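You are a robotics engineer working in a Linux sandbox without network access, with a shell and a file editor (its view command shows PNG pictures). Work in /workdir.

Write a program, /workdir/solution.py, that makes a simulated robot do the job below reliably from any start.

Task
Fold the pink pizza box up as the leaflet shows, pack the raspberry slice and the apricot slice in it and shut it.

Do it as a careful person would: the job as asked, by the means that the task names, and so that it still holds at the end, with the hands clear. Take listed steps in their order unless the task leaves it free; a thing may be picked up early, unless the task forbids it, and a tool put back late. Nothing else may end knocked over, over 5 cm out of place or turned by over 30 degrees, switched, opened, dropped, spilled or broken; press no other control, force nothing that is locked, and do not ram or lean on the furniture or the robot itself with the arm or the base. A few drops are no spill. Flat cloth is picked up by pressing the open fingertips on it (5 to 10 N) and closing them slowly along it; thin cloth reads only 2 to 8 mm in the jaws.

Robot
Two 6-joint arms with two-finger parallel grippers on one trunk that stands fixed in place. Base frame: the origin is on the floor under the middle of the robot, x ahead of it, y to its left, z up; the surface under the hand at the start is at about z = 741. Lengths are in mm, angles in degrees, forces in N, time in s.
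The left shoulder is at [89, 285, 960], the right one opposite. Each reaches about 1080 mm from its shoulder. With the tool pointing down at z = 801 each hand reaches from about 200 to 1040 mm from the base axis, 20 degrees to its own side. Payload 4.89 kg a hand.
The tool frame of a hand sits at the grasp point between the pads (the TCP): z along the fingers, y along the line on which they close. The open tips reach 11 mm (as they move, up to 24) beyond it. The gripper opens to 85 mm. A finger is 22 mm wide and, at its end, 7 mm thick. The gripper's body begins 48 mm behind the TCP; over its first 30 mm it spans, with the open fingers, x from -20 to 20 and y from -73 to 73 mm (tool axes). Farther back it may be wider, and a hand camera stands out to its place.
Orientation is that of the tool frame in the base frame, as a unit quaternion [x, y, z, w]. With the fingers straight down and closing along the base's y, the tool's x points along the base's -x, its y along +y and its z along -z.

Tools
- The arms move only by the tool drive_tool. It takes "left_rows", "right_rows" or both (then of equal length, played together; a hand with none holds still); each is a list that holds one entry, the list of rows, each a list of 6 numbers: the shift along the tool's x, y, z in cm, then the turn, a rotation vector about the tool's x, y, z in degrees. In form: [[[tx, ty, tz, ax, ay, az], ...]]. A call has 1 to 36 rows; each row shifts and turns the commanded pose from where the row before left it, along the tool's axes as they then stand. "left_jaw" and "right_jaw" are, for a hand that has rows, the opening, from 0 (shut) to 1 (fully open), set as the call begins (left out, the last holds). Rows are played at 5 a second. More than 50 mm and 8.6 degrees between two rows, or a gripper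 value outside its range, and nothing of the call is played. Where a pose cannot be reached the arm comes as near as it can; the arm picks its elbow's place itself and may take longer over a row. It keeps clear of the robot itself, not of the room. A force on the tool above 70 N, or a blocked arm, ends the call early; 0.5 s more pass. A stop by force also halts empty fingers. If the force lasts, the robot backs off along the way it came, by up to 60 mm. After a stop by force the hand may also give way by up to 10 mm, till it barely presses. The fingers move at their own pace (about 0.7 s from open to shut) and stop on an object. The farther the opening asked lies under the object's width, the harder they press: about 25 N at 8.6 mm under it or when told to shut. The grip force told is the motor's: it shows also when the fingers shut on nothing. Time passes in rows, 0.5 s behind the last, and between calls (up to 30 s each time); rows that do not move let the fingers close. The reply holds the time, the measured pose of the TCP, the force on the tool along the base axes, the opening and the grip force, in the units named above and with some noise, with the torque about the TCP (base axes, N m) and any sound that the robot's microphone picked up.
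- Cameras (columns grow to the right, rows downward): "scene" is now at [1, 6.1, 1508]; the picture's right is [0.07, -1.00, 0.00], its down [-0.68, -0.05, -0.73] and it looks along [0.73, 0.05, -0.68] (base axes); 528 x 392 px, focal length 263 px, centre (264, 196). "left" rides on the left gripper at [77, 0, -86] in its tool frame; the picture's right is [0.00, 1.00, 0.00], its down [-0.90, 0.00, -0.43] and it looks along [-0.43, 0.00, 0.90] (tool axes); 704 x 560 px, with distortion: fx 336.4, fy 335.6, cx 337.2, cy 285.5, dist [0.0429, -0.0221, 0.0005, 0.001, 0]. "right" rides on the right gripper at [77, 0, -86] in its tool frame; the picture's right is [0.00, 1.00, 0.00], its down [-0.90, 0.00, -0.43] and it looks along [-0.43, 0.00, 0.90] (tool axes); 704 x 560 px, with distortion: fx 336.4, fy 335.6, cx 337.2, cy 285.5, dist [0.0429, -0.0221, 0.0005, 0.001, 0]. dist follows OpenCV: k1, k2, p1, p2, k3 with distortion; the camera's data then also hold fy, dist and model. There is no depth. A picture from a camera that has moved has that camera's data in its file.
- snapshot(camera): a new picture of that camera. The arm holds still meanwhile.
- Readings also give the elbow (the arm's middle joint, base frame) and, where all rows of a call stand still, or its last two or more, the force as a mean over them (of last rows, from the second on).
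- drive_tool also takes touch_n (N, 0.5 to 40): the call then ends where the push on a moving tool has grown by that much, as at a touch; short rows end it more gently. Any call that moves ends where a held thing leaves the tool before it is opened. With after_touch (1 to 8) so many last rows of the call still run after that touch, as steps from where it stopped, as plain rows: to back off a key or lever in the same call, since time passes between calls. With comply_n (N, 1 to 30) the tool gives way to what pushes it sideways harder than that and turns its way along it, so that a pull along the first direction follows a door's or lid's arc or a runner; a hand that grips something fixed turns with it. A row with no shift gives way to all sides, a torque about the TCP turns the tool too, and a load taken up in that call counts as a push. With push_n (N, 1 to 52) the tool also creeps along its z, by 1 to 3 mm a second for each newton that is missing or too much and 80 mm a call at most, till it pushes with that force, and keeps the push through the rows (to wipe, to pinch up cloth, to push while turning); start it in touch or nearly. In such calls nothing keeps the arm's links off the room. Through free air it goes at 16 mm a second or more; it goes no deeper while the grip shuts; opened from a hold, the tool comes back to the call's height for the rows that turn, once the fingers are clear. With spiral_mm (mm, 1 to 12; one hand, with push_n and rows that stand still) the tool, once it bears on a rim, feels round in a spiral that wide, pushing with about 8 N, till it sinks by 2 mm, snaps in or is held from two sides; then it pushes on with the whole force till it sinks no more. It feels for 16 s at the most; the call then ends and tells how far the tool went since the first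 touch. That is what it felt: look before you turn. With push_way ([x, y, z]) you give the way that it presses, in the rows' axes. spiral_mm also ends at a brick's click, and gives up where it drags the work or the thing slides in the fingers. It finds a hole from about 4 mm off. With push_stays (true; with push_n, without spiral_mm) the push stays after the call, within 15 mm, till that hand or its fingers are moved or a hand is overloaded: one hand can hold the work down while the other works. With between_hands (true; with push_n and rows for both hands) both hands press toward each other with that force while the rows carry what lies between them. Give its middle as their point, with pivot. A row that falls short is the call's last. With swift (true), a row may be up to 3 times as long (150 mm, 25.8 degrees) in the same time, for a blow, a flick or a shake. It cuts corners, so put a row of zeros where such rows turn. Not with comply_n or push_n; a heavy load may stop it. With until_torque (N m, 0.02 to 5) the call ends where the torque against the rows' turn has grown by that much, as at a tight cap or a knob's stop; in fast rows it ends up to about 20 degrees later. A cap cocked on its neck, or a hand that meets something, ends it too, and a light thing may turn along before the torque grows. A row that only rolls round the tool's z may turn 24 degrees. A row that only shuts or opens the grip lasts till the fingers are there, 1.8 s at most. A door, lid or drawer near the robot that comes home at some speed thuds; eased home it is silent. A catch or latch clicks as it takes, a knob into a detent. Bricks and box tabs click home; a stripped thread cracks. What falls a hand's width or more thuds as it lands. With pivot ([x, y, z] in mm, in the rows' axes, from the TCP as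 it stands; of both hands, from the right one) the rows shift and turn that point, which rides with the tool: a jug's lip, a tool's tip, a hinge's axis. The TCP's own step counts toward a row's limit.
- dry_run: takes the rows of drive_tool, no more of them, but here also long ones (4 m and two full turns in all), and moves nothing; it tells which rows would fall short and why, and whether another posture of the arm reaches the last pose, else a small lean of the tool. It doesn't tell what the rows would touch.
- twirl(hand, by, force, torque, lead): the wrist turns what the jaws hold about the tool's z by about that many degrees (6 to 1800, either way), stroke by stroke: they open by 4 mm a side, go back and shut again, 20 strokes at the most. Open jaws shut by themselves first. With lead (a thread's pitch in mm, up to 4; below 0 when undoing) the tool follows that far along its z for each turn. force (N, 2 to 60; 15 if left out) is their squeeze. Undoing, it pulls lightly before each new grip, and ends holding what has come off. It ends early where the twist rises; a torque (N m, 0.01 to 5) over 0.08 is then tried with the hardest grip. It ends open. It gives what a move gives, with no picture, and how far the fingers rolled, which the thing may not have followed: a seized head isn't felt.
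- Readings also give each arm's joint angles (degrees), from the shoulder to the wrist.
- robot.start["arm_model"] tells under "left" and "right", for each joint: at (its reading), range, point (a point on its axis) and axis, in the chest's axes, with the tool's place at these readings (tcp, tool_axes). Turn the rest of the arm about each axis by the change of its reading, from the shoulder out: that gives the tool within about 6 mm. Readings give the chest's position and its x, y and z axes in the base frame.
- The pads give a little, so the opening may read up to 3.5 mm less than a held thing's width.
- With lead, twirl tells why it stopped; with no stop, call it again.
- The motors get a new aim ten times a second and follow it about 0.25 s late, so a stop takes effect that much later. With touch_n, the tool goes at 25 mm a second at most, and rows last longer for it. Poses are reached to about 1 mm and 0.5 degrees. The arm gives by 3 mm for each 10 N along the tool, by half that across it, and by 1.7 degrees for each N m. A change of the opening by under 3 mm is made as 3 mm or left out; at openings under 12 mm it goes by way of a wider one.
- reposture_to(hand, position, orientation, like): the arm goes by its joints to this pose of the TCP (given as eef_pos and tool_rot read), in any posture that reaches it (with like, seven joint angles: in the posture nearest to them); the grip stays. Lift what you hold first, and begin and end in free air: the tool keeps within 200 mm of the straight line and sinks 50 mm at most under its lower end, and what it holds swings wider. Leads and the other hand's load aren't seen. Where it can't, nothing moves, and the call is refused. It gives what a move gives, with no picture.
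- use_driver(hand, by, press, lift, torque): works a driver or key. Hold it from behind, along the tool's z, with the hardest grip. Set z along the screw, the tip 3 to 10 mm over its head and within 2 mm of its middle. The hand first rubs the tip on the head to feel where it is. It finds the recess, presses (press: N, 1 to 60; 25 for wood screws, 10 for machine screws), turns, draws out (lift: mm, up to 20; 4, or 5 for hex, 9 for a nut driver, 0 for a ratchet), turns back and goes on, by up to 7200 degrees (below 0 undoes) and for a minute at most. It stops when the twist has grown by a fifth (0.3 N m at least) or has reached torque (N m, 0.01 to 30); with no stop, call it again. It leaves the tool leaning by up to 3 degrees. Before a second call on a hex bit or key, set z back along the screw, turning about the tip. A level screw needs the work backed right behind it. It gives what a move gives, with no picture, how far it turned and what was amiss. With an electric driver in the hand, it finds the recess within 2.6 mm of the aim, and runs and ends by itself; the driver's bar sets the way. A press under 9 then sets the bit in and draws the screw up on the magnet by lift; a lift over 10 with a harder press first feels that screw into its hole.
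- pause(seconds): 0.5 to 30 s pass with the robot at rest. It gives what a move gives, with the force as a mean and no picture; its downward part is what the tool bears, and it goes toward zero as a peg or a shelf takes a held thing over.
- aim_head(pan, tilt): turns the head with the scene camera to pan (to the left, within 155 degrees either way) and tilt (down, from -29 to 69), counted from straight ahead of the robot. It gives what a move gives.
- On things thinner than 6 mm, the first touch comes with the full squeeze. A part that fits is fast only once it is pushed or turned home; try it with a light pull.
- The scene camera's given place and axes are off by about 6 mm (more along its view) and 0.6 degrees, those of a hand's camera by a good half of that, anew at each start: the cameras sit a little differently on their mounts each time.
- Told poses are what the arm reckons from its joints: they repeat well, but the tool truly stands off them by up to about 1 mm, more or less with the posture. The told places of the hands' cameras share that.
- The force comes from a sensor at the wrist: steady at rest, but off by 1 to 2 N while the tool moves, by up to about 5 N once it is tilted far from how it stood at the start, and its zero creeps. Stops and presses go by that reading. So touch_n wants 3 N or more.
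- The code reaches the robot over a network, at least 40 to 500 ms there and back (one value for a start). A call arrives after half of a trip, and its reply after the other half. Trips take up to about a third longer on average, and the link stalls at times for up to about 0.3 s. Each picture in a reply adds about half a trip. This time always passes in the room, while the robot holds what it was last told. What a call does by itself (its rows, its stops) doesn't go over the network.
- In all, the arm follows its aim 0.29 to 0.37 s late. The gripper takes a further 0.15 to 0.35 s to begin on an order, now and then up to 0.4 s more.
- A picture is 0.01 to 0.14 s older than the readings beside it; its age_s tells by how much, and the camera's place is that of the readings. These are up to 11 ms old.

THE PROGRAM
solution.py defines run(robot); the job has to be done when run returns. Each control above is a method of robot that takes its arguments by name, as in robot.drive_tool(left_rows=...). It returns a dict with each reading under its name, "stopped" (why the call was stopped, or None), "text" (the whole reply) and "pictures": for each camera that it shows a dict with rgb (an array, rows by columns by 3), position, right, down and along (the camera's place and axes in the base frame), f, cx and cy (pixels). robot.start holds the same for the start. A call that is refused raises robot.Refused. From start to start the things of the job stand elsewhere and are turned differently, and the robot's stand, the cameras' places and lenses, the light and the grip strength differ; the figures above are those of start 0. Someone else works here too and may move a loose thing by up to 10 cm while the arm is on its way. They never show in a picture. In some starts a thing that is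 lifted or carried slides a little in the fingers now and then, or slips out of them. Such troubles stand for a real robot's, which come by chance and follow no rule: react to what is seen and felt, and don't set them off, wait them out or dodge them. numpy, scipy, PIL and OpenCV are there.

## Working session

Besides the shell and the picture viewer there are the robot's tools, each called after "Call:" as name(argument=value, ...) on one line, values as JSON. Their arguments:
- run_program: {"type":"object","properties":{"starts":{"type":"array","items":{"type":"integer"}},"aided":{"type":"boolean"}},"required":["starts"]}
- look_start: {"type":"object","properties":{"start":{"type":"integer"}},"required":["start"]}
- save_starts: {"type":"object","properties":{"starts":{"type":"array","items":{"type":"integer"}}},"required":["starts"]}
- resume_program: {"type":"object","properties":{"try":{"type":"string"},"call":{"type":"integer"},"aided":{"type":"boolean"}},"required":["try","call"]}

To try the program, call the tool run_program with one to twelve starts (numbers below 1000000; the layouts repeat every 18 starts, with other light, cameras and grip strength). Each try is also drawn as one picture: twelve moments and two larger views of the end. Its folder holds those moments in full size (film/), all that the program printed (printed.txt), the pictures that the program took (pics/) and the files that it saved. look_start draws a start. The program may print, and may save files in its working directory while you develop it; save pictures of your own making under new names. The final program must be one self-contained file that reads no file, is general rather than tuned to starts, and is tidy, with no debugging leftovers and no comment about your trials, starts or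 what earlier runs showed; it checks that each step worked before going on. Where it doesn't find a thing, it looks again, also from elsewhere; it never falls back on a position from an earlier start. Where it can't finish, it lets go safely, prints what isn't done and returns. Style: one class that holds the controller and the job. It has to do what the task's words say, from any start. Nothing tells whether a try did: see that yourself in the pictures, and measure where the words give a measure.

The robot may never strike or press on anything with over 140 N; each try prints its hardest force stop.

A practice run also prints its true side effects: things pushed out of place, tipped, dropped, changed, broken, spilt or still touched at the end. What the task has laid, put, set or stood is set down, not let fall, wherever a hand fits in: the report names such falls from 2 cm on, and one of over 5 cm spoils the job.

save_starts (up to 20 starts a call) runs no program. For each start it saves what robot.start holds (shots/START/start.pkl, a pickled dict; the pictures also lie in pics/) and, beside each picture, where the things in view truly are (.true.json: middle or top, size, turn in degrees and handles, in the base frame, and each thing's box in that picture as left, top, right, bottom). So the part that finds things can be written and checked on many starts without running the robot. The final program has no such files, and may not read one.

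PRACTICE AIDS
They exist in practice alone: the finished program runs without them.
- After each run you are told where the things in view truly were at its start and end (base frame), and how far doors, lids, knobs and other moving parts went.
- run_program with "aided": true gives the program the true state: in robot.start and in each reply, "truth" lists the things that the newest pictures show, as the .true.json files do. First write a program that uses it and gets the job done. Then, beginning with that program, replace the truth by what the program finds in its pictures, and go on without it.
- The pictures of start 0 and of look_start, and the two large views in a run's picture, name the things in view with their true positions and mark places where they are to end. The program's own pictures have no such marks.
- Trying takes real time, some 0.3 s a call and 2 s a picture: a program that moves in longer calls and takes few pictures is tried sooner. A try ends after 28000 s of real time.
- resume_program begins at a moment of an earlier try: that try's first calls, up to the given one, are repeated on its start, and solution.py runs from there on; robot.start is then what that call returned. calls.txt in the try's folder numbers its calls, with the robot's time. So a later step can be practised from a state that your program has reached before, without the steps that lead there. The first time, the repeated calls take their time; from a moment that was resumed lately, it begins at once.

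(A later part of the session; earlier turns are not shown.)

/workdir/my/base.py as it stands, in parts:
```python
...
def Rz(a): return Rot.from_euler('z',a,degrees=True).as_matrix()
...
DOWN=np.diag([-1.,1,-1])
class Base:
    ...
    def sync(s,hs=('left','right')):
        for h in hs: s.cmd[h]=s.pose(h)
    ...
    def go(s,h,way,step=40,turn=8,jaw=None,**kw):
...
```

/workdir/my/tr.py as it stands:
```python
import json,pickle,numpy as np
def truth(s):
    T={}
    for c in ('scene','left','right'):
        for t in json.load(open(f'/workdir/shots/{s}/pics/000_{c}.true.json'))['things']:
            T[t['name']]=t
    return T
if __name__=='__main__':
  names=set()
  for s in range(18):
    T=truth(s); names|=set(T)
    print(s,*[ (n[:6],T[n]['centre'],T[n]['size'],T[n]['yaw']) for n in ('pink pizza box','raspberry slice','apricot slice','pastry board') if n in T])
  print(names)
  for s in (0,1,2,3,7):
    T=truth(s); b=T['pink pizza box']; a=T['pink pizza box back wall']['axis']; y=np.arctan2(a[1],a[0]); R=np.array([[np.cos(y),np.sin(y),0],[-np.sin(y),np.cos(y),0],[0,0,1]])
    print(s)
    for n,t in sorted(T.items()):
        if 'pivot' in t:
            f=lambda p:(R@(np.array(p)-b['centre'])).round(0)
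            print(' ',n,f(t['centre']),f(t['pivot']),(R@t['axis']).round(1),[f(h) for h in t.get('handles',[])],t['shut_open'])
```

Call:
run_program(starts=[0], aided=true)

```text
start 0: the program ran to its end; ended at 33 s after 26 calls; force stops 0; side effects: none; picture: runs/002_start0/film.png
truly, at the start (base frame, mm): pink pizza box middle [827.0, 199.0, 742.0], turned 23.0 degrees; raspberry slice middle [767.0, -8.0, 761.0], turned -32.0 degrees; pink pizza box inside top [826.0, 200.0, 744.0], turned 23.0 degrees; apricot slice middle [845.0, -131.0, 761.0], turned 10.0 degrees; pink pizza box left lid wing middle [674.0, 324.0, 742.0], turned to 0.0 degrees (shut 90.0, open 0.0); pink pizza box lid flap middle [728.0, 430.0, 742.0], turned to 0.0 degrees (shut 90.0, open 0.0); pink pizza box lid middle [759.0, 357.0, 742.0], turned to 0.0 degrees (shut 90.0, open 0.0); pink pizza box left back ear middle [700.0, 240.0, 742.0], turned to 0.0 degrees (shut 90.0, open 0.0); pink pizza box back wall middle [792.0, 280.0, 742.0], turned to -0.0 degrees (shut 90.0, open 0.0); pink pizza box right lid wing middle [843.0, 395.0, 742.0], turned to 0.0 degrees (shut 90.0, open 0.0); pink pizza box left side middle [734.0, 159.0, 742.0], turned to 0.0 degrees (shut 90.0, open 0.0); pink pizza box right back ear middle [885.0, 319.0, 742.0], turned to 0.0 degrees (shut 90.0, open 0.0); pastry board middle [840.0, -87.0, 747.0], turned -83.0 degrees; pink pizza box right side middle [920.0, 238.0, 742.0], turned to 0.0 degrees (shut 90.0, open 0.0); pink pizza box left front ear middle [769.0, 76.0, 742.0], turned to -0.0 degrees (shut 90.0, open 0.0)
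truly, at the end (base frame, mm): pink pizza box middle [827.0, 199.0, 742.0], turned 23.0 degrees; raspberry slice middle [767.0, -8.0, 761.0], turned -32.0 degrees; pink pizza box inside top [826.0, 200.0, 744.0], turned 23.0 degrees; apricot slice middle [845.0, -131.0, 761.0], turned 10.0 degrees; pink pizza box left lid wing middle [674.0, 324.0, 742.0], turned to 0.0 degrees (shut 90.0, open 0.0); pink pizza box left back ear middle [700.0, 240.0, 742.0], turned to 0.0 degrees (shut 90.0, open 0.0); pink pizza box left front ear middle [769.0, 76.0, 742.0], turned to -0.0 degrees (shut 90.0, open 0.0); pink pizza box left side middle [734.0, 159.0, 742.0], turned to 0.0 degrees (shut 90.0, open 0.0); pink pizza box lid middle [759.0, 357.0, 742.0], turned to 0.0 degrees (shut 90.0, open 0.0); pink pizza box back wall middle [792.0, 280.0, 742.0], turned to -0.0 degrees (shut 90.0, open 0.0); pink pizza box lid flap middle [728.0, 430.0, 742.0], turned to 0.0 degrees (shut 90.0, open 0.0); pastry board middle [840.0, -87.0, 747.0], turned -83.0 degrees; pink pizza box front wall middle [862.0, 117.0, 742.0], turned to -0.0 degrees (shut 90.0, open 0.0); pink pizza box wall top middle [871.0, 96.0, 742.0], turned to 0.0 degrees (shut 90.0, open 0.0); pink pizza box inner wall middle [879.0, 75.0, 742.0], turned to 0.0 degrees (shut 90.0, open 0.0); pink pizza box right lid wing middle [843.0, 395.0, 742.0], turned to 0.0 degrees (shut 90.0, open 0.0)
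truly, parts that move: pink pizza box left lid wing turns from 90 (shut) to 0 (open) degrees: 0 at the start, 0 to 0 on the way, 0 at the end; pink pizza box lid flap turns from 90 (shut) to 0 (open) degrees: 0 at the start, 0 to 0 on the way, 0 at the end; pink pizza box lid turns from 90 (shut) to 0 (open) degrees: 0 at the start, 0 to 0 on the way, 0 at the end; pink pizza box left back ear turns from 90 (shut) to 0 (open) degrees: 0 at the start, 0 to 0 on the way, 0 at the end; pink pizza box back wall turns from 90 (shut) to 0 (open) degrees: -0 at the start, -0 to -0 on the way, -0 at the end; pink pizza box right lid wing turns from 90 (shut) to 0 (open) degrees: 0 at the start, 0 to 0 on the way, 0 at the end; pink pizza box left side turns from 90 (shut) to 0 (open) degrees: 0 at the start, 0 to 0 on the way, 0 at the end; pink pizza box right back ear turns from 90 (shut) to 0 (open) degrees: 0 at the start, 0 to 0 on the way, 0 at the end
left err [-0.3  0.7  0.2] [-0.8, -0.6, 1.2]
clock: 3.6
left_eef_pos: [910.9, 161.8, 1001.4]
left_tool_rot: [-0.048, 0.956, 0.015, 0.289]
left_force: [-0.8, -0.6, 1.2]
left_torque: [0.0, 0.03, 0.07]
left_grip_width: 85.2
left_gripper_force: 0.1
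left_joint angles: [10.7, 44.3, 0.0, 62.9, 139.7, 99.1, 13.8]
left_elbow: [350.0, 357.9, 1264.1]
right_eef_pos: [625.3, -242.1, 1053.0]
right_tool_rot: [0.0, 1.0, 0.0, 0.0]
right_force: [0.3, -0.2, 0.4]
right_torque: [0.04, 0.04, 0.01]
right_grip_width: 85.2
right_gripper_force: 0.0
right_joint angles: [4.4, 12.7, 0.0, 89.1, 101.7, 90.0, 4.4]
right_elbow: [152.1, -405.9, 1374.9]
left joints allow a turn about the tool's z of: [180.0, -160.0]
chest position: [0.1, 0.1, 960.0]
chest axes: [[1.0, 0.0, 0.0], [0.0, 1.0, 0.0], [0.0, 0.0, 1.0]]
head pan, tilt: [4.0, 42.9] dict_keys(['stopped', 'text', 'clock', 'left_eef_pos', 'left_tool_rot', 'left_force', 'left_torque', 'left_grip_width', 'left_gripper_force', 'left_joint angles', 'left_elbow', 'right_eef_pos', 'right_tool_rot', 'right_force', 'right_torque', 'right_grip_width', 'right_gripper_force', 'right_joint angles', 'right_elbow', "left joints allow a turn about the tool's z of", 'chest position', 'chest axes', 'head pan, tilt', 'truth', 'pictures']) dict_keys([])
left err [ 0.1 -0.7  0.1] [-0.6, -0.4, 0.3]
left err [-0.1  0.4  0.3] [-0.9, -0.1, 0.4]
left err [-0.1  0.2  0.9] [-0.5, -0.2, 1.2]
left err [ 12.7 -17.8 -10.6] [0.1, -0.5, -0.2]
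left err [-58.   97.5 112.2] [0.0, 0.5, -0.5]
left err [-44.1 101.8 105.3] [0.1, 0.1, -0.4]
left err [-50.6  99.2 108.7] [-0.5, 0.5, -0.2]
left err [-74.8 108.   58. ] [-0.7, -0.1, 0.0]
right err [-0.6  0.1 -0.4] [3.7, -1.3, -3.2]
left err [-74.  107.7  58.1] [-0.3, -0.3, 0.1]
left err [-74.1 107.7  58.1] [-0.3, 0.0, 0.5]
left err [-74.  107.7  58.1] [-0.2, -0.5, 0.0]
```

```bash
cd /workdir && ls -R runs/002_start0; cat runs/002_start0/calls.txt | cut -c1-300
```

```text
runs/002_start0:
calls.txt
film
film.png
pics
printed.txt
s01.pkl
s02.pkl
s03.pkl
s04.pkl
s05.pkl
s06.pkl
s07.pkl
s08.pkl
s09.pkl
s10.pkl
s11.pkl
s12.pkl
s13.pkl
solution.py

runs/002_start0/film:
00_0s.png
01_6s.png
02_6s.png
03_12s.png
04_19s.png
05_19s.png
06_24s.png
07_24s.png
08_30s.png
09_33s.png
10_33s.png
11_33s.png

runs/002_start0/pics:
000_left.json
000_left.png
000_right.json
000_right.png
000_scene.json
000_scene.png
002_left.json
002_left.png
005_left.json
005_left.png
007_left.json
007_left.png
009_left.json
009_left.png
012_left.json
012_left.png
014_left.json
014_left.png
016_left.json
016_left.png
019_left.json
019_left.png
023_right.json
023_right.png
025_right.json
025_right.png
028_right.json
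028_right.png
030_right.json
030_right.png
031_scene.json
031_scene.png
1 3.6 s drive_tool
2 3.7 s snapshot
3 5.9 s drive_tool
4 5.9 s snapshot
5 8.5 s drive_tool
6 8.6 s snapshot
7 9.9 s drive_tool
8 10.0 s snapshot
9 12.3 s drive_tool
10 12.4 s snapshot
11 13.3 s drive_tool
12 13.4 s snapshot
13 16.4 s drive_tool
14 16.6 s snapshot
15 18.6 s drive_tool
16 18.7 s snapshot
17 21.0 s drive_tool
18 24.5 s drive_tool
19 24.6 s snapshot
20 27.7 s drive_tool
21 27.8 s snapshot
22 30.5 s drive_tool
23 30.6 s snapshot
24 33.1 s drive_tool
25 33.2 s snapshot
26 33.3 s snapshot
```

View /workdir/runs/002_start0/film.png

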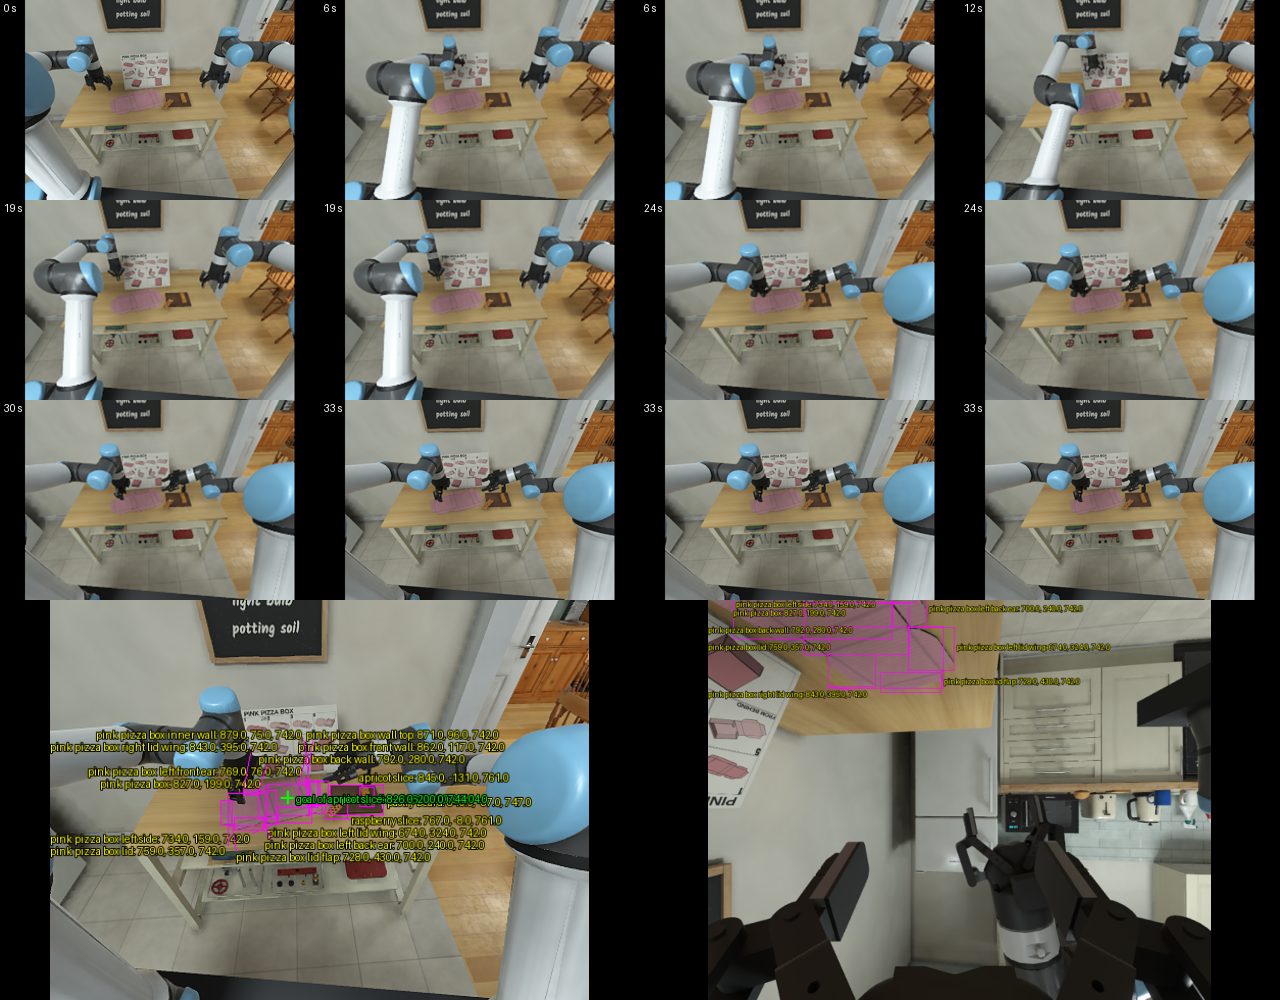

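```bash
cd /workdir && python3 -c "
from PIL import Image
d='runs/002_start0/pics/'
for n in ('002','005','007','009'):
    Image.open(d+n+'_left.png').rotate(180).resize((1408,1120),Image.LANCZOS).save(f'my/l{n}.png')
import pickle
print(pickle.load(open('runs/002_start0/s06.pkl','rb'))['text'])
"
```

```text
taken
```

View /workdir/my/l002.png

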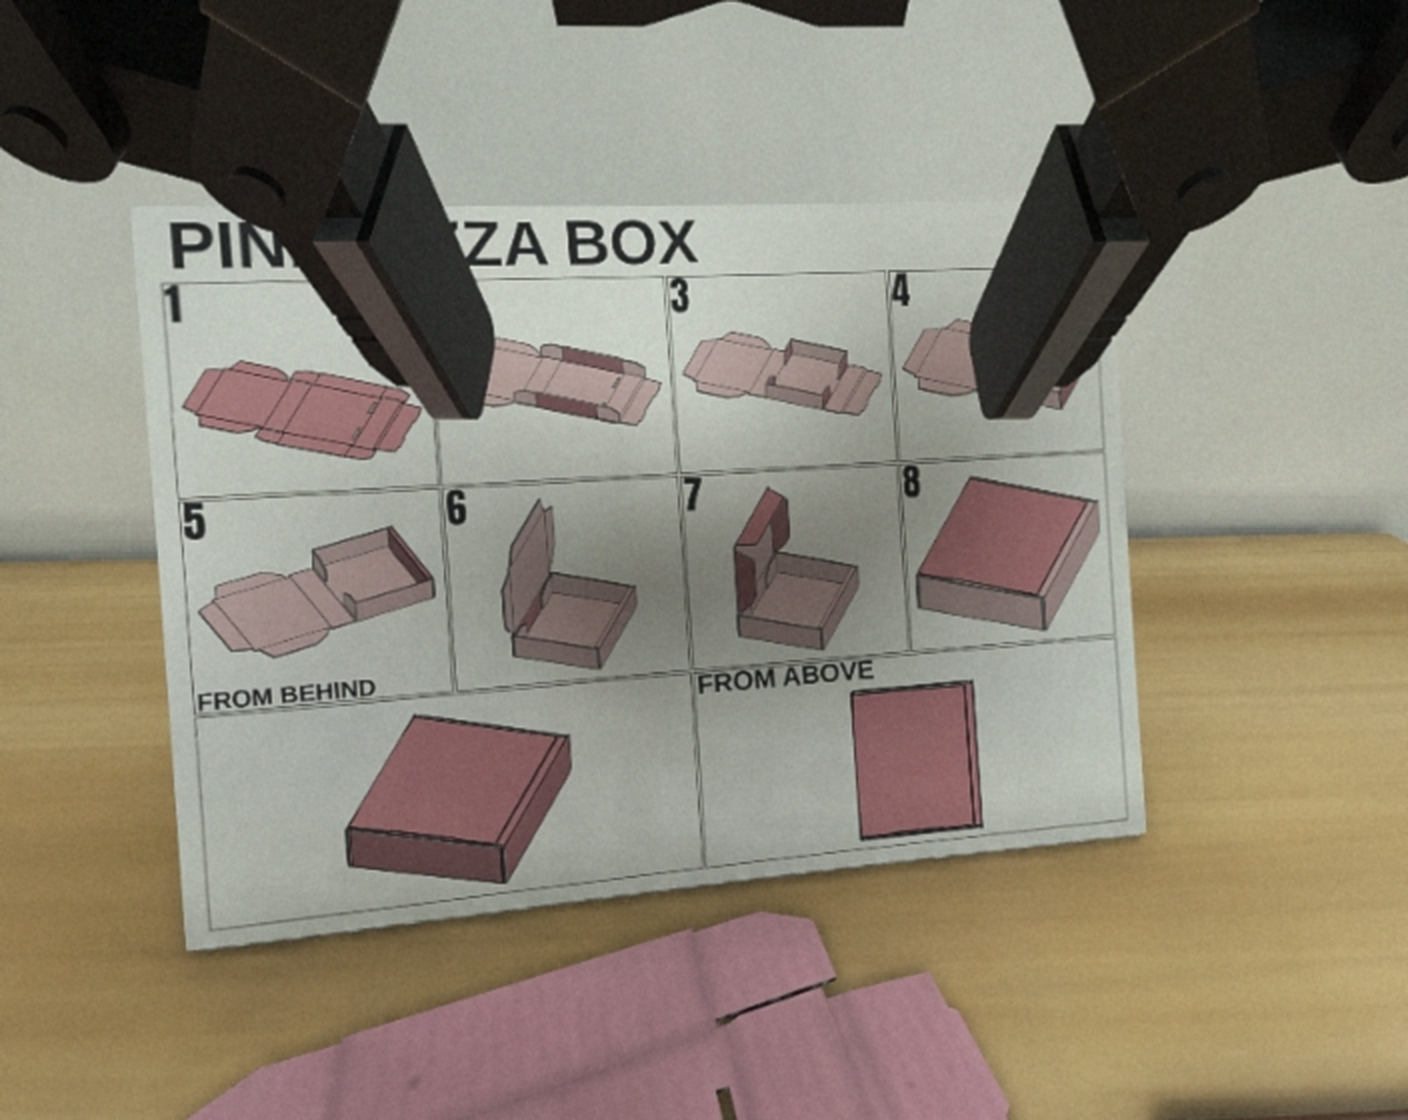

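View /workdir/my/l005.png

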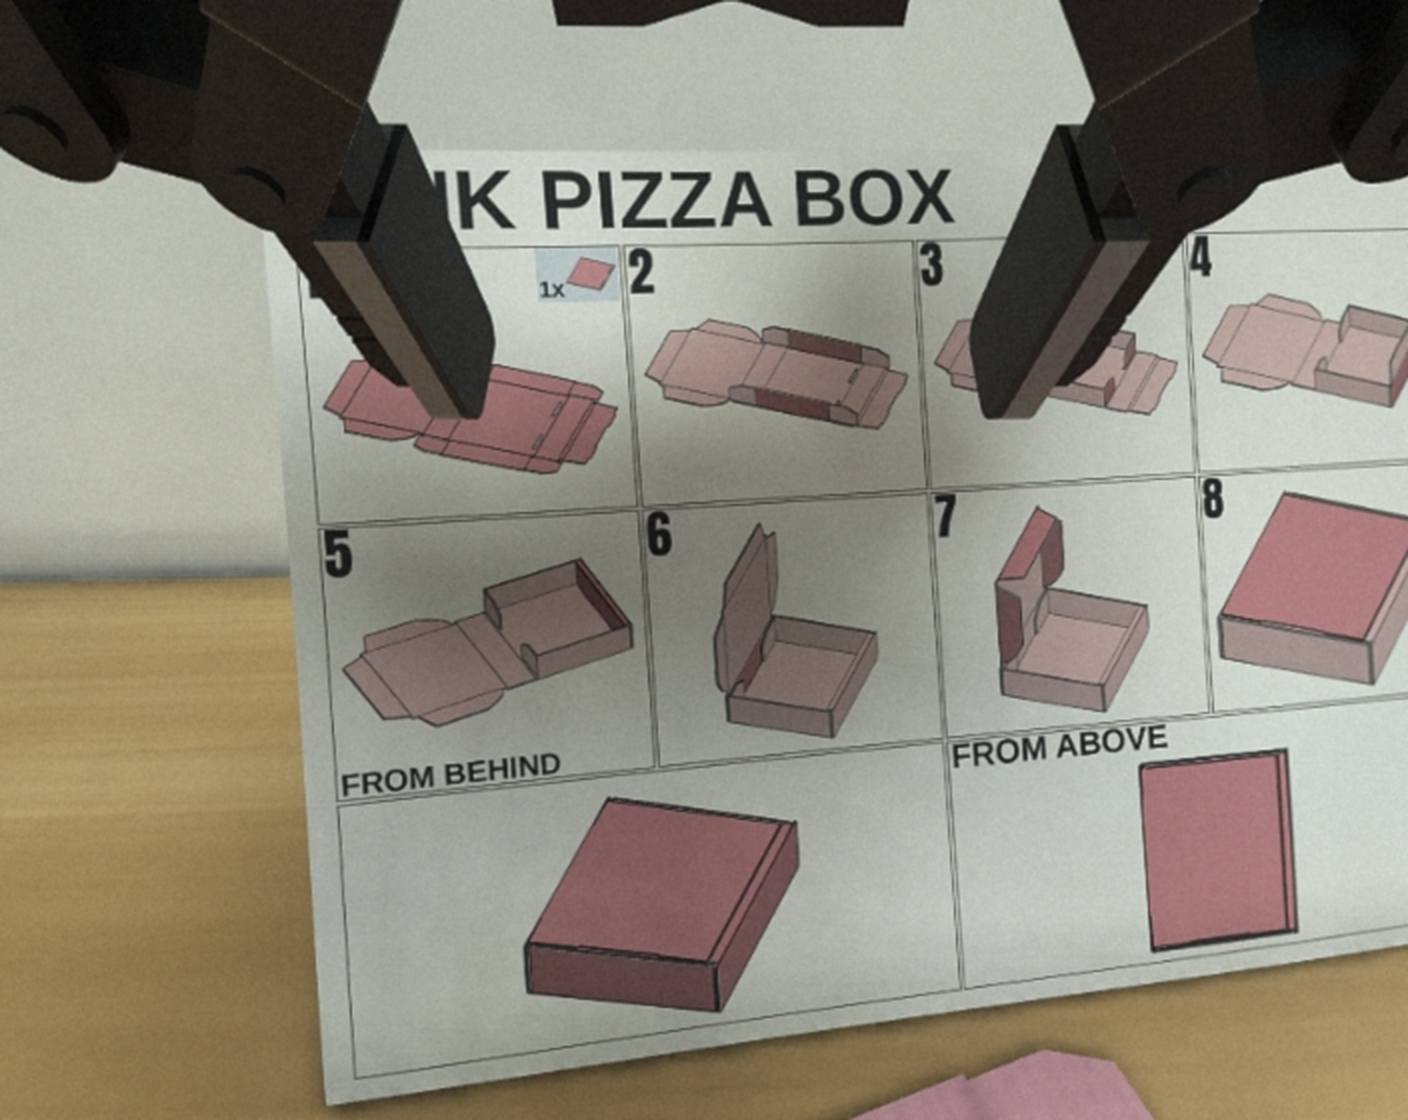

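View /workdir/my/l007.png

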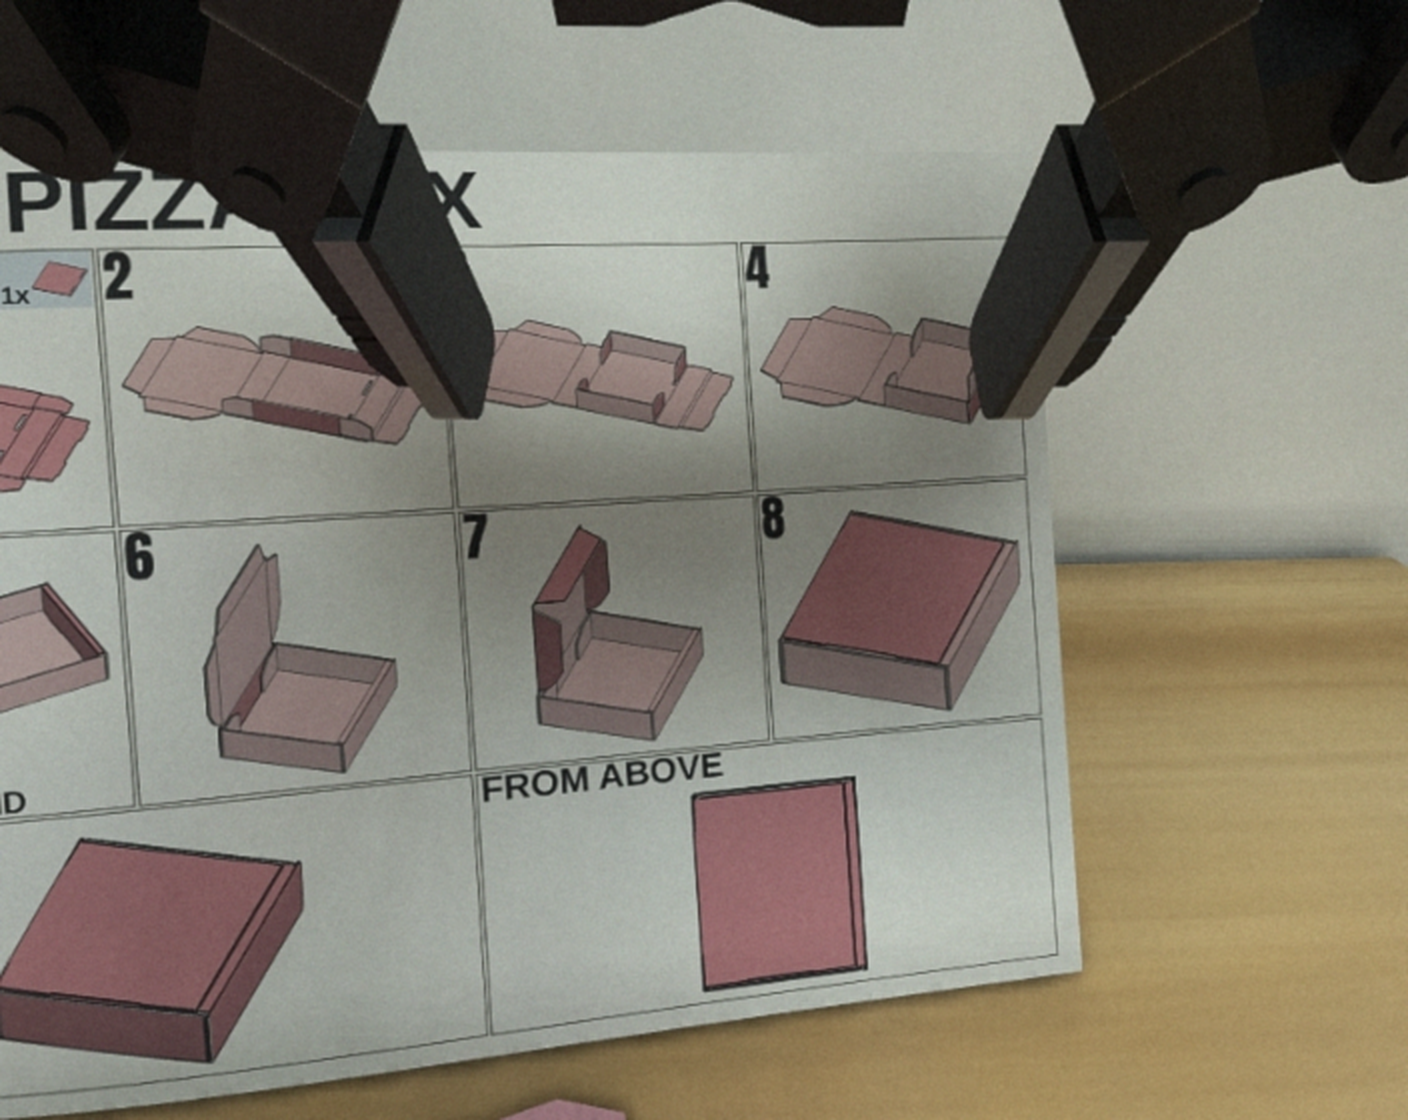

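```bash
cd /workdir && cat > my/v.py <<'E'
import json,numpy as np,cv2,sys,glob,os
from PIL import Image
from scipy.spatial.transform import Rotation as Rot
def load(path):
    c=json.load(open(path[:-4]+'.json')); c['rgb']=np.array(Image.open(path).convert('RGB')); return c
def project(c,P):
    P=np.asarray(P,float); d=P-np.array(c['position']); z=d@np.array(c['along']); x=d@np.array(c['right'])/z; y=d@np.array(c['down'])/z
    if 'dist' in c:
        k1,k2,p1,p2,k3=c['dist']; r=np.minimum(x*x+y*y,2.5); k=1+k1*r+k2*r*r+k3*r**3
        x,y=x*k+2*p1*x*y+p2*(r+2*x*x), y*k+p1*(r+2*y*y)+2*p2*x*y
    return np.stack([c['f']*x+c['cx'],c.get('fy',c['f'])*y+c['cy']],-1)
def ortho(c,o,yaw,xr,yr,res=3):
    R=Rot.from_euler('z',yaw,degrees=True).as_matrix()
    X,Y=np.meshgrid(np.arange(xr[0],xr[1],1/res),np.arange(yr[0],yr[1],1/res),indexing='ij')
    P=np.stack([X,Y,0*X],-1)@R.T+o; uv=project(c,P).astype(np.float32)
    return cv2.remap(c['rgb'],uv[...,0],uv[...,1],cv2.INTER_CUBIC)
def sheet(paths,out,cols=3,w=528):
    ims=[Image.open(p).convert('RGB') for p in paths]; h=int(w*0.8)
    W=Image.new('RGB',(w*cols,h*((len(ims)+cols-1)//cols)))
    from PIL import ImageDraw
    for i,m in enumerate(ims):
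        m=m.resize((w,int(w*m.height/m.width)),Image.LANCZOS); ImageDraw.Draw(m).text((3,3),os.path.basename(paths[i]),fill=(255,255,0)); W.paste(m,(w*(i%cols),h*(i//cols)))
    W.save(out)
E
python3 -c "
import sys; sys.path.insert(0,'my')
from v import *
d='runs/002_start0/pics/'
sheet([d+n+'.png' for n in ('012_left','014_left','019_left','023_right','025_right','030_right')],'my/a.png')
o=ortho(load(d+'012_left.png'),np.array([827,199,744.]),23,(-140,140),(-190,290))
Image.fromarray(o).save('my/b.png')
"
```

```text
(no output)
```

View /workdir/my/a.png

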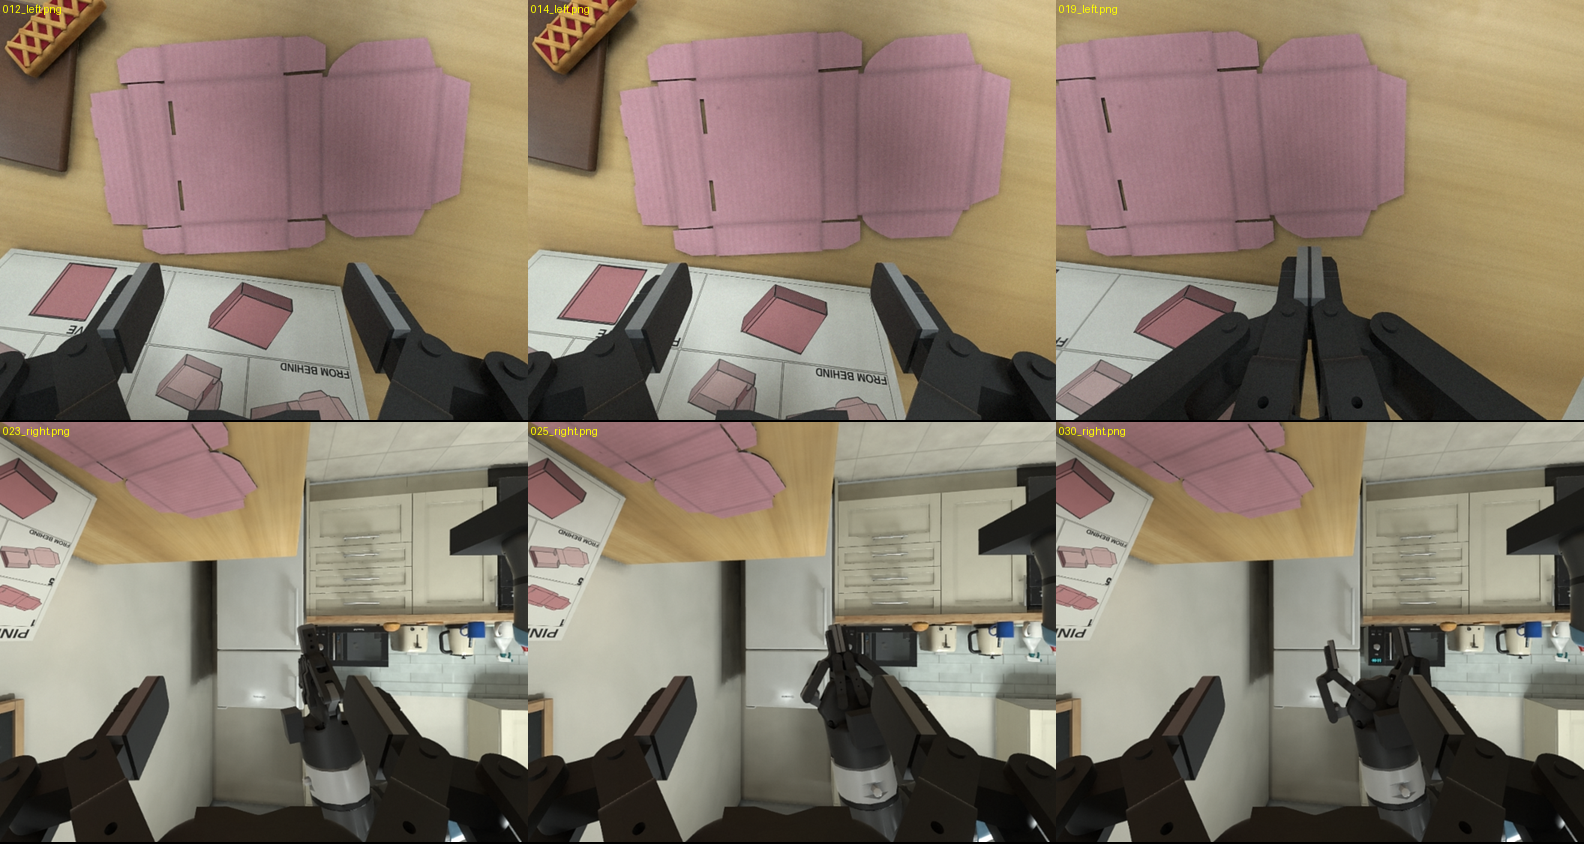

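View /workdir/my/b.png

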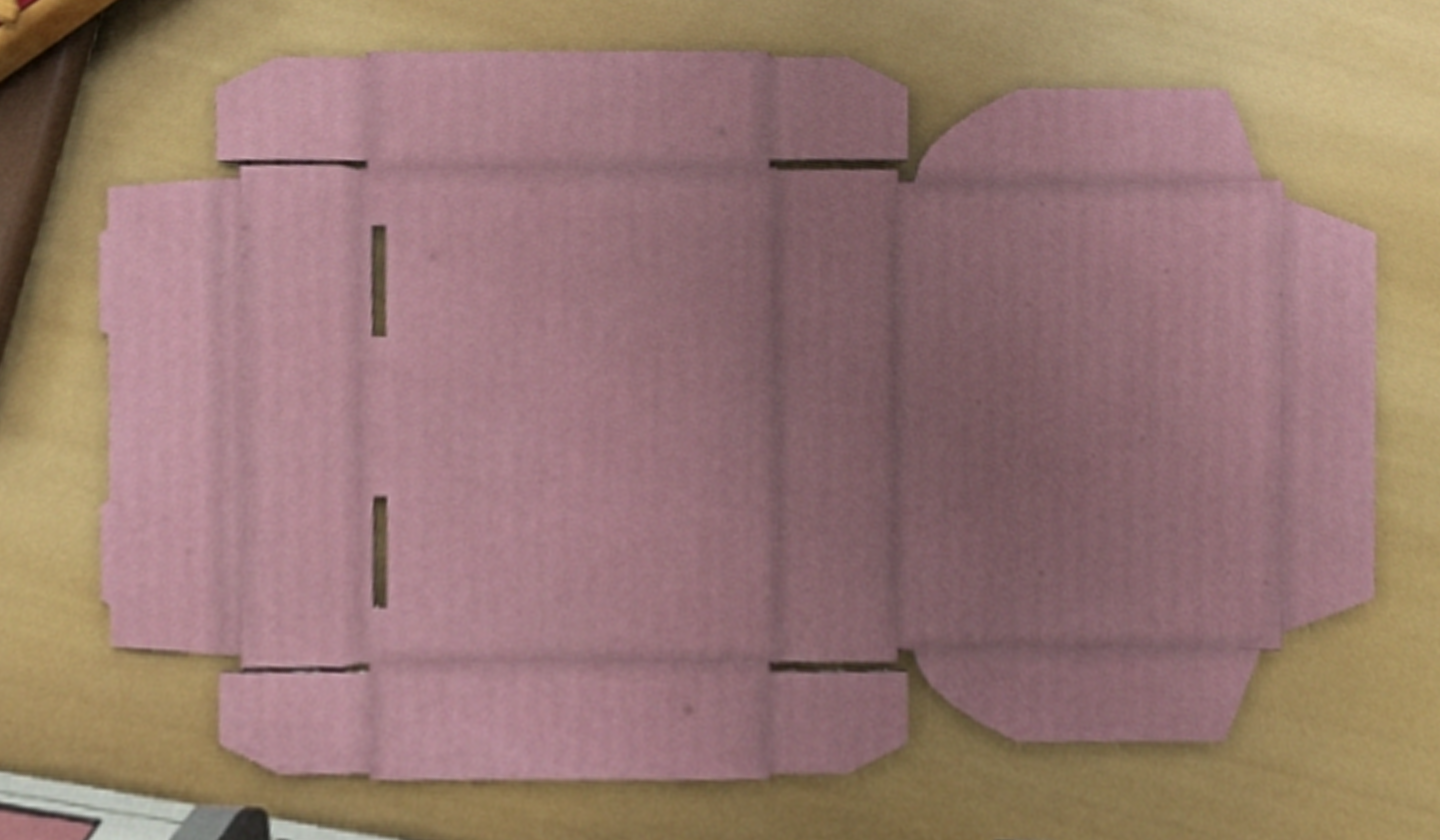

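```bash
cd /workdir
cat >> my/base.py <<'E'
    def truth(s,c='scene',show=True):
        r=s.r.snapshot(camera=c); T={t['name'].replace('pink pizza box','').strip():t for t in r['truth']}
        s.T=T
        if show: print('  T',c,T['']['centre'] if '' in T else None,(T['']['yaw'],T['']['tilt']) if '' in T else None,{k:t['now'] for k,t in T.items() if 'now' in t and abs(t['now'])>0.4})
        return T
    def st(s,tag=''):
        L=s.last; print(tag,'t',L['clock'],*[f"{h[0]} {L[h+'_eef_pos']} F{L[h+'_force']} w{L[h+'_grip_width']}" for h in ('left','right')],L['stopped'])
    def extra(s):
        print('   X',[l for l in s.last['text'].split('\n') if not l.startswith(('left_','right_','chest','head','clock','left joints','right joints'))])
def ext(w): return 11+np.sqrt(57.5**2-(37-(85.4-w)/2)**2)-44
E
cat my/base.py > solution.py; cat >> solution.py <<'E'
def run(robot):
    b=Base(robot)
    T=b.truth(); c=np.array(T['']['centre']); c[2]=T['']['foot_top_z'][0]; B=Rz(T['']['yaw']); print(T[''])
    P=lambda x,y,z:c+B@[x,y,z]
    D=B@DOWN
    b.go('left',[(P(-140,0,150),D),(P(-140,0,34),D)],jaw=0); b.st()
    b.go('left',[(P(-140,0,15),D)],step=1,touch_n=3); b.st('table'); b.extra()
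    b.last=robot.pause(seconds=0.5); b.st()
    b.go('left',[b.cmd['left']]*3); b.st('zero rows')
    for i in range(3):
        b.go('left',[(b.cmd['left'][0]-[0,0,1],b.cmd['left'][1])]*3); b.st('down1')
    b.go('left',[(P(-140,0,40),D),(P(0,50,40),D)]); b.st(); b.sync()
    b.go('left',[(P(0,50,15),D)],step=1,touch_n=3); b.st('card')
    b.last=robot.pause(seconds=0.5); b.st()
    b.go('left',[(P(0,50,40),D)]); b.sync()
    b.go('left',[(P(0,50,40),D)]*4+[(P(0,50,22),D)],jaw=1)
    b.go('left',[(P(0,50,5),D)],step=1,touch_n=3); b.st('card open')
    b.go('left',[b.cmd['left']]*5,push_n=6); b.st(); b.extra(); b.sync()
    p,R=b.cmd['left']
    b.go('left',[(p+B@[-90,60,0],R)],step=8,push_n=6); b.st('drag'); b.sync(); b.truth()
    p,R=b.cmd['left']
    b.go('left',[(p,Rz(20)@R)],turn=3,push_n=6); b.st('turn'); b.sync(); b.truth()
    p,R=b.cmd['left']
    b.go('left',[(p,Rz(-13)@R)],turn=3,push_n=6); b.st('turn'); b.sync()
    p,R=b.cmd['left']
    b.go('left',[(p+[0,0,60],R)]); b.sync()
    T=b.truth(); c[:2]=T['']['centre'][:2]; B=Rz(T['']['yaw'])
    b.go('left',[(P(-140,150,120),B@Rz(90)@DOWN)],jaw=0)
    b.truth('left')
E
```

```text
(no output)
```

Call:
run_program(starts=[14], aided=true)

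```text
start 14: the program ran to its end; ended at 49 s after 24 calls; force stops 0; side effects: none; picture: runs/003_start14/film.png
truly, at the start (base frame, mm): pink pizza box middle [808.0, 7.0, 747.0], turned -7.0 degrees; raspberry slice middle [708.0, -200.0, 766.0], turned 22.0 degrees; pink pizza box inside top [808.0, 9.0, 749.0], turned -7.0 degrees; apricot slice middle [748.0, -323.0, 766.0], turned -10.0 degrees; pink pizza box left back ear middle [719.0, 106.0, 747.0], turned to 0.0 degrees (shut 90.0, open 0.0); pink pizza box left side middle [708.0, 19.0, 747.0], turned to 0.0 degrees (shut 90.0, open 0.0); pastry board middle [758.0, -280.0, 752.0], turned -103.0 degrees; pink pizza box left lid wing middle [738.0, 191.0, 747.0], turned to 0.0 degrees (shut 90.0, open 0.0); pink pizza box left front ear middle [697.0, -70.0, 747.0], turned to -0.0 degrees (shut 90.0, open 0.0); pink pizza box back wall middle [819.0, 95.0, 747.0], turned to -0.0 degrees (shut 90.0, open 0.0); pink pizza box inner wall middle [792.0, -126.0, 747.0], turned to 0.0 degrees (shut 90.0, open 0.0); pink pizza box lid middle [829.0, 178.0, 747.0], turned to 0.0 degrees (shut 90.0, open 0.0); pink pizza box wall top middle [795.0, -104.0, 747.0], turned to 0.0 degrees (shut 90.0, open 0.0); pink pizza box front wall middle [798.0, -81.0, 747.0], turned to -0.0 degrees (shut 90.0, open 0.0); pink pizza box lid flap middle [838.0, 256.0, 747.0], turned to 0.0 degrees (shut 90.0, open 0.0)
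truly, at the end (base frame, mm): pink pizza box middle [736.0, 61.0, 747.0], turned -7.0 degrees; raspberry slice middle [708.0, -200.0, 766.0], turned 22.0 degrees; pink pizza box inside top [736.0, 63.0, 749.0], turned -7.0 degrees; apricot slice middle [748.0, -323.0, 766.0], turned -10.0 degrees; pink pizza box left lid wing middle [668.0, 246.0, 747.0], turned to 0.0 degrees (shut 90.0, open 0.0); pink pizza box left back ear middle [647.0, 161.0, 747.0], turned to 0.0 degrees (shut 90.0, open 0.0); pink pizza box lid middle [758.0, 232.0, 747.0], turned to 0.0 degrees (shut 90.0, open 0.0); pink pizza box back wall middle [747.0, 149.0, 747.0], turned to -0.0 degrees (shut 90.0, open 0.0); pink pizza box left side middle [635.0, 74.0, 747.0], turned to 0.0 degrees (shut 90.0, open 0.0); pink pizza box lid flap middle [768.0, 310.0, 747.0], turned to -0.0 degrees (shut 90.0, open 0.0); pink pizza box right lid wing middle [849.0, 223.0, 747.0], turned to 0.0 degrees (shut 90.0, open 0.0); pink pizza box left front ear middle [624.0, -15.0, 747.0], turned to 0.0 degrees (shut 90.0, open 0.0); pink pizza box right back ear middle [847.0, 135.0, 747.0], turned to 0.0 degrees (shut 90.0, open 0.0); pink pizza box front wall middle [724.0, -27.0, 747.0], turned to 0.0 degrees (shut 90.0, open 0.0); pink pizza box right side middle [836.0, 48.0, 747.0], turned to 0.0 degrees (shut 90.0, open 0.0); pink pizza box wall top middle [721.0, -50.0, 747.0], turned to -0.0 degrees (shut 90.0, open 0.0)
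truly, parts that move: pink pizza box left back ear turns from 90 (shut) to 0 (open) degrees: 0 at the start, 0 to 0 on the way, 0 at the end; pink pizza box left side turns from 90 (shut) to 0 (open) degrees: 0 at the start, 0 to 0 on the way, 0 at the end; pink pizza box left lid wing turns from 90 (shut) to 0 (open) degrees: 0 at the start, 0 to 0 on the way, 0 at the end; pink pizza box left front ear turns from 90 (shut) to 0 (open) degrees: -0 at the start, -0 to -0 on the way, 0 at the end; pink pizza box back wall turns from 90 (shut) to 0 (open) degrees: -0 at the start, -0 to -0 on the way, -0 at the end; pink pizza box inner wall turns from 90 (shut) to 0 (open) degrees: 0 at the start, 0 to 0 on the way, 0 at the end; pink pizza box lid turns from 90 (shut) to 0 (open) degrees: 0 at the start, 0 to 0 on the way, 0 at the end; pink pizza box wall top turns from 90 (shut) to 0 (open) degrees: 0 at the start, 0 to 0 on the way, -0 at the end
F[0.1, 1.0, 3.1] w0.0 r [545.0, -283.7, 1020.2] F[0.1, 0.2, -0.6] w85.2 None
left err [0.  0.  1.9] [-0.4, 1.4, 5.2]
down1 t 13.4 l [669.0, 23.5, 769.4] F[-0.4, 1.4, 5.2] w0.0 r [545.0, -283.7, 1020.3] F[0.3, 0.4, -0.5] w85.2 None
left err [0.  0.  2.9] [-1.2, 1.8, 7.4]
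down1 t 15.0 l [669.0, 23.5, 769.4] F[-1.2, 1.8, 7.4] w0.0 r [544.9, -283.7, 1020.3] F[0.2, 0.4, -0.3] w85.2 None
left err [0.  0.6 0.6] [0.3, 0.0, -0.4]
 t 17.3 l [814.1, 57.2, 786.6] F[0.3, 0.0, -0.4] w0.0 r [545.2, -283.7, 1020.2] F[0.4, 0.5, -0.4] w85.2 None
STOP stopped in row 18 (left hand): the force on the tool changed by as much as was asked; the commanded pose now lies on the row's line, as far along as the tool got
card t 21.8 l [814.5, 56.8, 772.3] F[0.9, 0.1, 0.7] w0.0 r [545.1, -283.7, 1020.2] F[0.5, 0.6, -0.8] w85.2 stopped in row 18 (left hand): the force on the tool changed by as much as was asked; the commanded pose now lies on the row's line, as far along as the tool got
 t 23.2 l [814.5, 56.8, 772.3] F[0.5, -0.1, 0.4] w0.0 r [545.1, -283.7, 1020.2] F[0.7, 0.4, -0.7] w85.2 None
left err [ 0.2  0.3 -0.3] [0.1, 1.0, -0.6]
left err [-0.1 -0.6  0.5] [0.6, 0.6, 0.9]
STOP stopped in row 13 (left hand): the force on the tool changed by as much as was asked; the commanded pose now lies on the row's line, as far along as the tool got
card open t 30.3 l [813.7, 56.0, 759.0] F[0.8, 0.7, 1.2] w85.2 r [545.1, -283.7, 1020.2] F[0.5, 0.5, -0.6] w85.2 stopped in row 13 (left hand): the force on the tool changed by as much as was asked; the commanded pose now lies on the row's line, as far along as the tool got
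left err [ 0.  -0.1 -0.2] [-0.8, 0.9, 5.8]
 t 32.3 l [813.7, 55.9, 758.8] F[-0.8, 0.9, 5.8] w85.2 r [544.9, -283.7, 1020.3] F[0.4, 0.5, -0.6] w85.2 None
   X []
left err [ 1.2 -0.8 -0.2] [2.7, -0.8, 5.5]
drag t 36.3 l [732.9, 125.6, 758.6] F[2.7, -0.8, 5.5] w86.1 r [545.0, -283.7, 1020.3] F[0.5, 0.5, -0.6] w85.2 None
  T scene [738.0, 61.0, 747.0] (-8.0, 0) {}
left err [-0.6  1.3  0.3] [2.0, 0.8, 6.0]
turn t 39.6 l [732.3, 126.9, 758.9] F[2.0, 0.8, 6.0] w85.5 r [545.0, -283.7, 1020.3] F[0.8, 0.5, -0.7] w85.2 None
  T scene [736.0, 61.0, 747.0] (-7.0, 0) {}
left err [ 0.4 -1.   0.1] [-0.3, 0.0, 5.7]
turn t 42.5 l [732.7, 125.9, 759.0] F[-0.3, 0.0, 5.7] w85.5 r [545.0, -283.7, 1020.3] F[0.8, 0.4, -0.8] w85.2 None
left err [-0.9  0.4 -2.8] [1.0, 0.6, -0.4]
  T scene [736.0, 61.0, 747.0] (-7.0, 0) {}
left err [ 0.6  0.4 -0.1] [0.3, 0.1, -0.3]
  T left [736.0, 61.0, 747.0] (-7.0, 0) {}
```

```bash
cd /workdir && head -20 runs/003_start14/printed.txt | cut -c1-400
```

```text
  T scene [808.0, 7.0, 747.0] (-7.0, 0) {}
{'name': 'pink pizza box', 'centre': [808.0, 7.0, 747.0], 'size': [163.0, 138.0, 3.0], 'yaw': -7.0, 'tilt': 0, 'foot_top_z': [746.0, 749.0]}
left err [-0.  -0.7 -0.2] [0.7, 0.2, 0.3]
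 t 3.3 l [669.0, 23.4, 779.8] F[0.7, 0.2, 0.3] w0.0 r [545.1, -283.7, 1020.2] F[0.1, 0.3, -0.7] w85.2 None
STOP stopped in row 14 (left hand): the force on the tool changed by as much as was asked; the commanded pose now lies on the row's line, as far along as the tool got
table t 7.0 l [669.0, 23.5, 769.5] F[0.7, 0.9, 0.8] w0.0 r [545.1, -283.7, 1020.2] F[0.1, 0.3, -0.7] w85.2 stopped in row 14 (left hand): the force on the tool changed by as much as was asked; the commanded pose now lies on the row's line, as far along as the tool got
   X ["stopped in row 14 (left hand): the force on the tool changed by as much as was asked; the commanded pose now lies on the row's line, as far along as the tool got"]
 t 8.3 l [669.1, 23.5, 769.5] F[0.5, 0.8, 0.7] w0.0 r [545.1, -283.7, 1020.2] F[0.3, 0.4, -0.6] w85.2 None
left err [0.1 0.  0. ] [0.5, 0.7, 0.5]
zero rows t 10.0 l [669.1, 23.5, 769.5] F[0.5, 0.7, 0.5] w0.0 r [545.1, -283.7, 1020.2] F[0.4, 0.4, -0.6] w85.2 None
left err [0.1 0.  1. ] [0.1, 1.0, 3.1]
down1 t 11.7 l [669.1, 23.5, 769.5] F[0.1, 1.0, 3.1] w0.0 r [545.0, -283.7, 1020.2] F[0.1, 0.2, -0.6] w85.2 None
left err [0.  0.  1.9] [-0.4, 1.4, 5.2]
down1 t 13.4 l [669.0, 23.5, 769.4] F[-0.4, 1.4, 5.2] w0.0 r [545.0, -283.7, 1020.3] F[0.3, 0.4, -0.5] w85.2 None
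left err [0.  0.  2.9] [-1.2, 1.8, 7.4]
down1 t 15.0 l [669.0, 23.5, 769.4] F[-1.2, 1.8, 7.4] w0.0 r [544.9, -283.7, 1020.3] F[0.2, 0.4, -0.3] w85.2 None
left err [0.  0.6 0.6] [0.3, 0.0, -0.4]
 t 17.3 l [814.1, 57.2, 786.6] F[0.3, 0.0, -0.4] w0.0 r [545.2, -283.7, 1020.2] F[0.4, 0.5, -0.4] w85.2 None
STOP stopped in row 18 (left hand): the force on the tool changed by as much as was asked; the commanded pose now lies on the row's line, as far along as the tool got
card t 21.8 l [814.5, 56.8, 772.3] F[0.9, 0.1, 0.7] w0.0 r [545.1, -283.7, 1020.2] F[0.5, 0.6, -0.8] w85.2 stopped in row 18 (left hand): the force on the tool changed by as much as was asked; the commanded pose now lies on the row's line, as far along as the tool got
```

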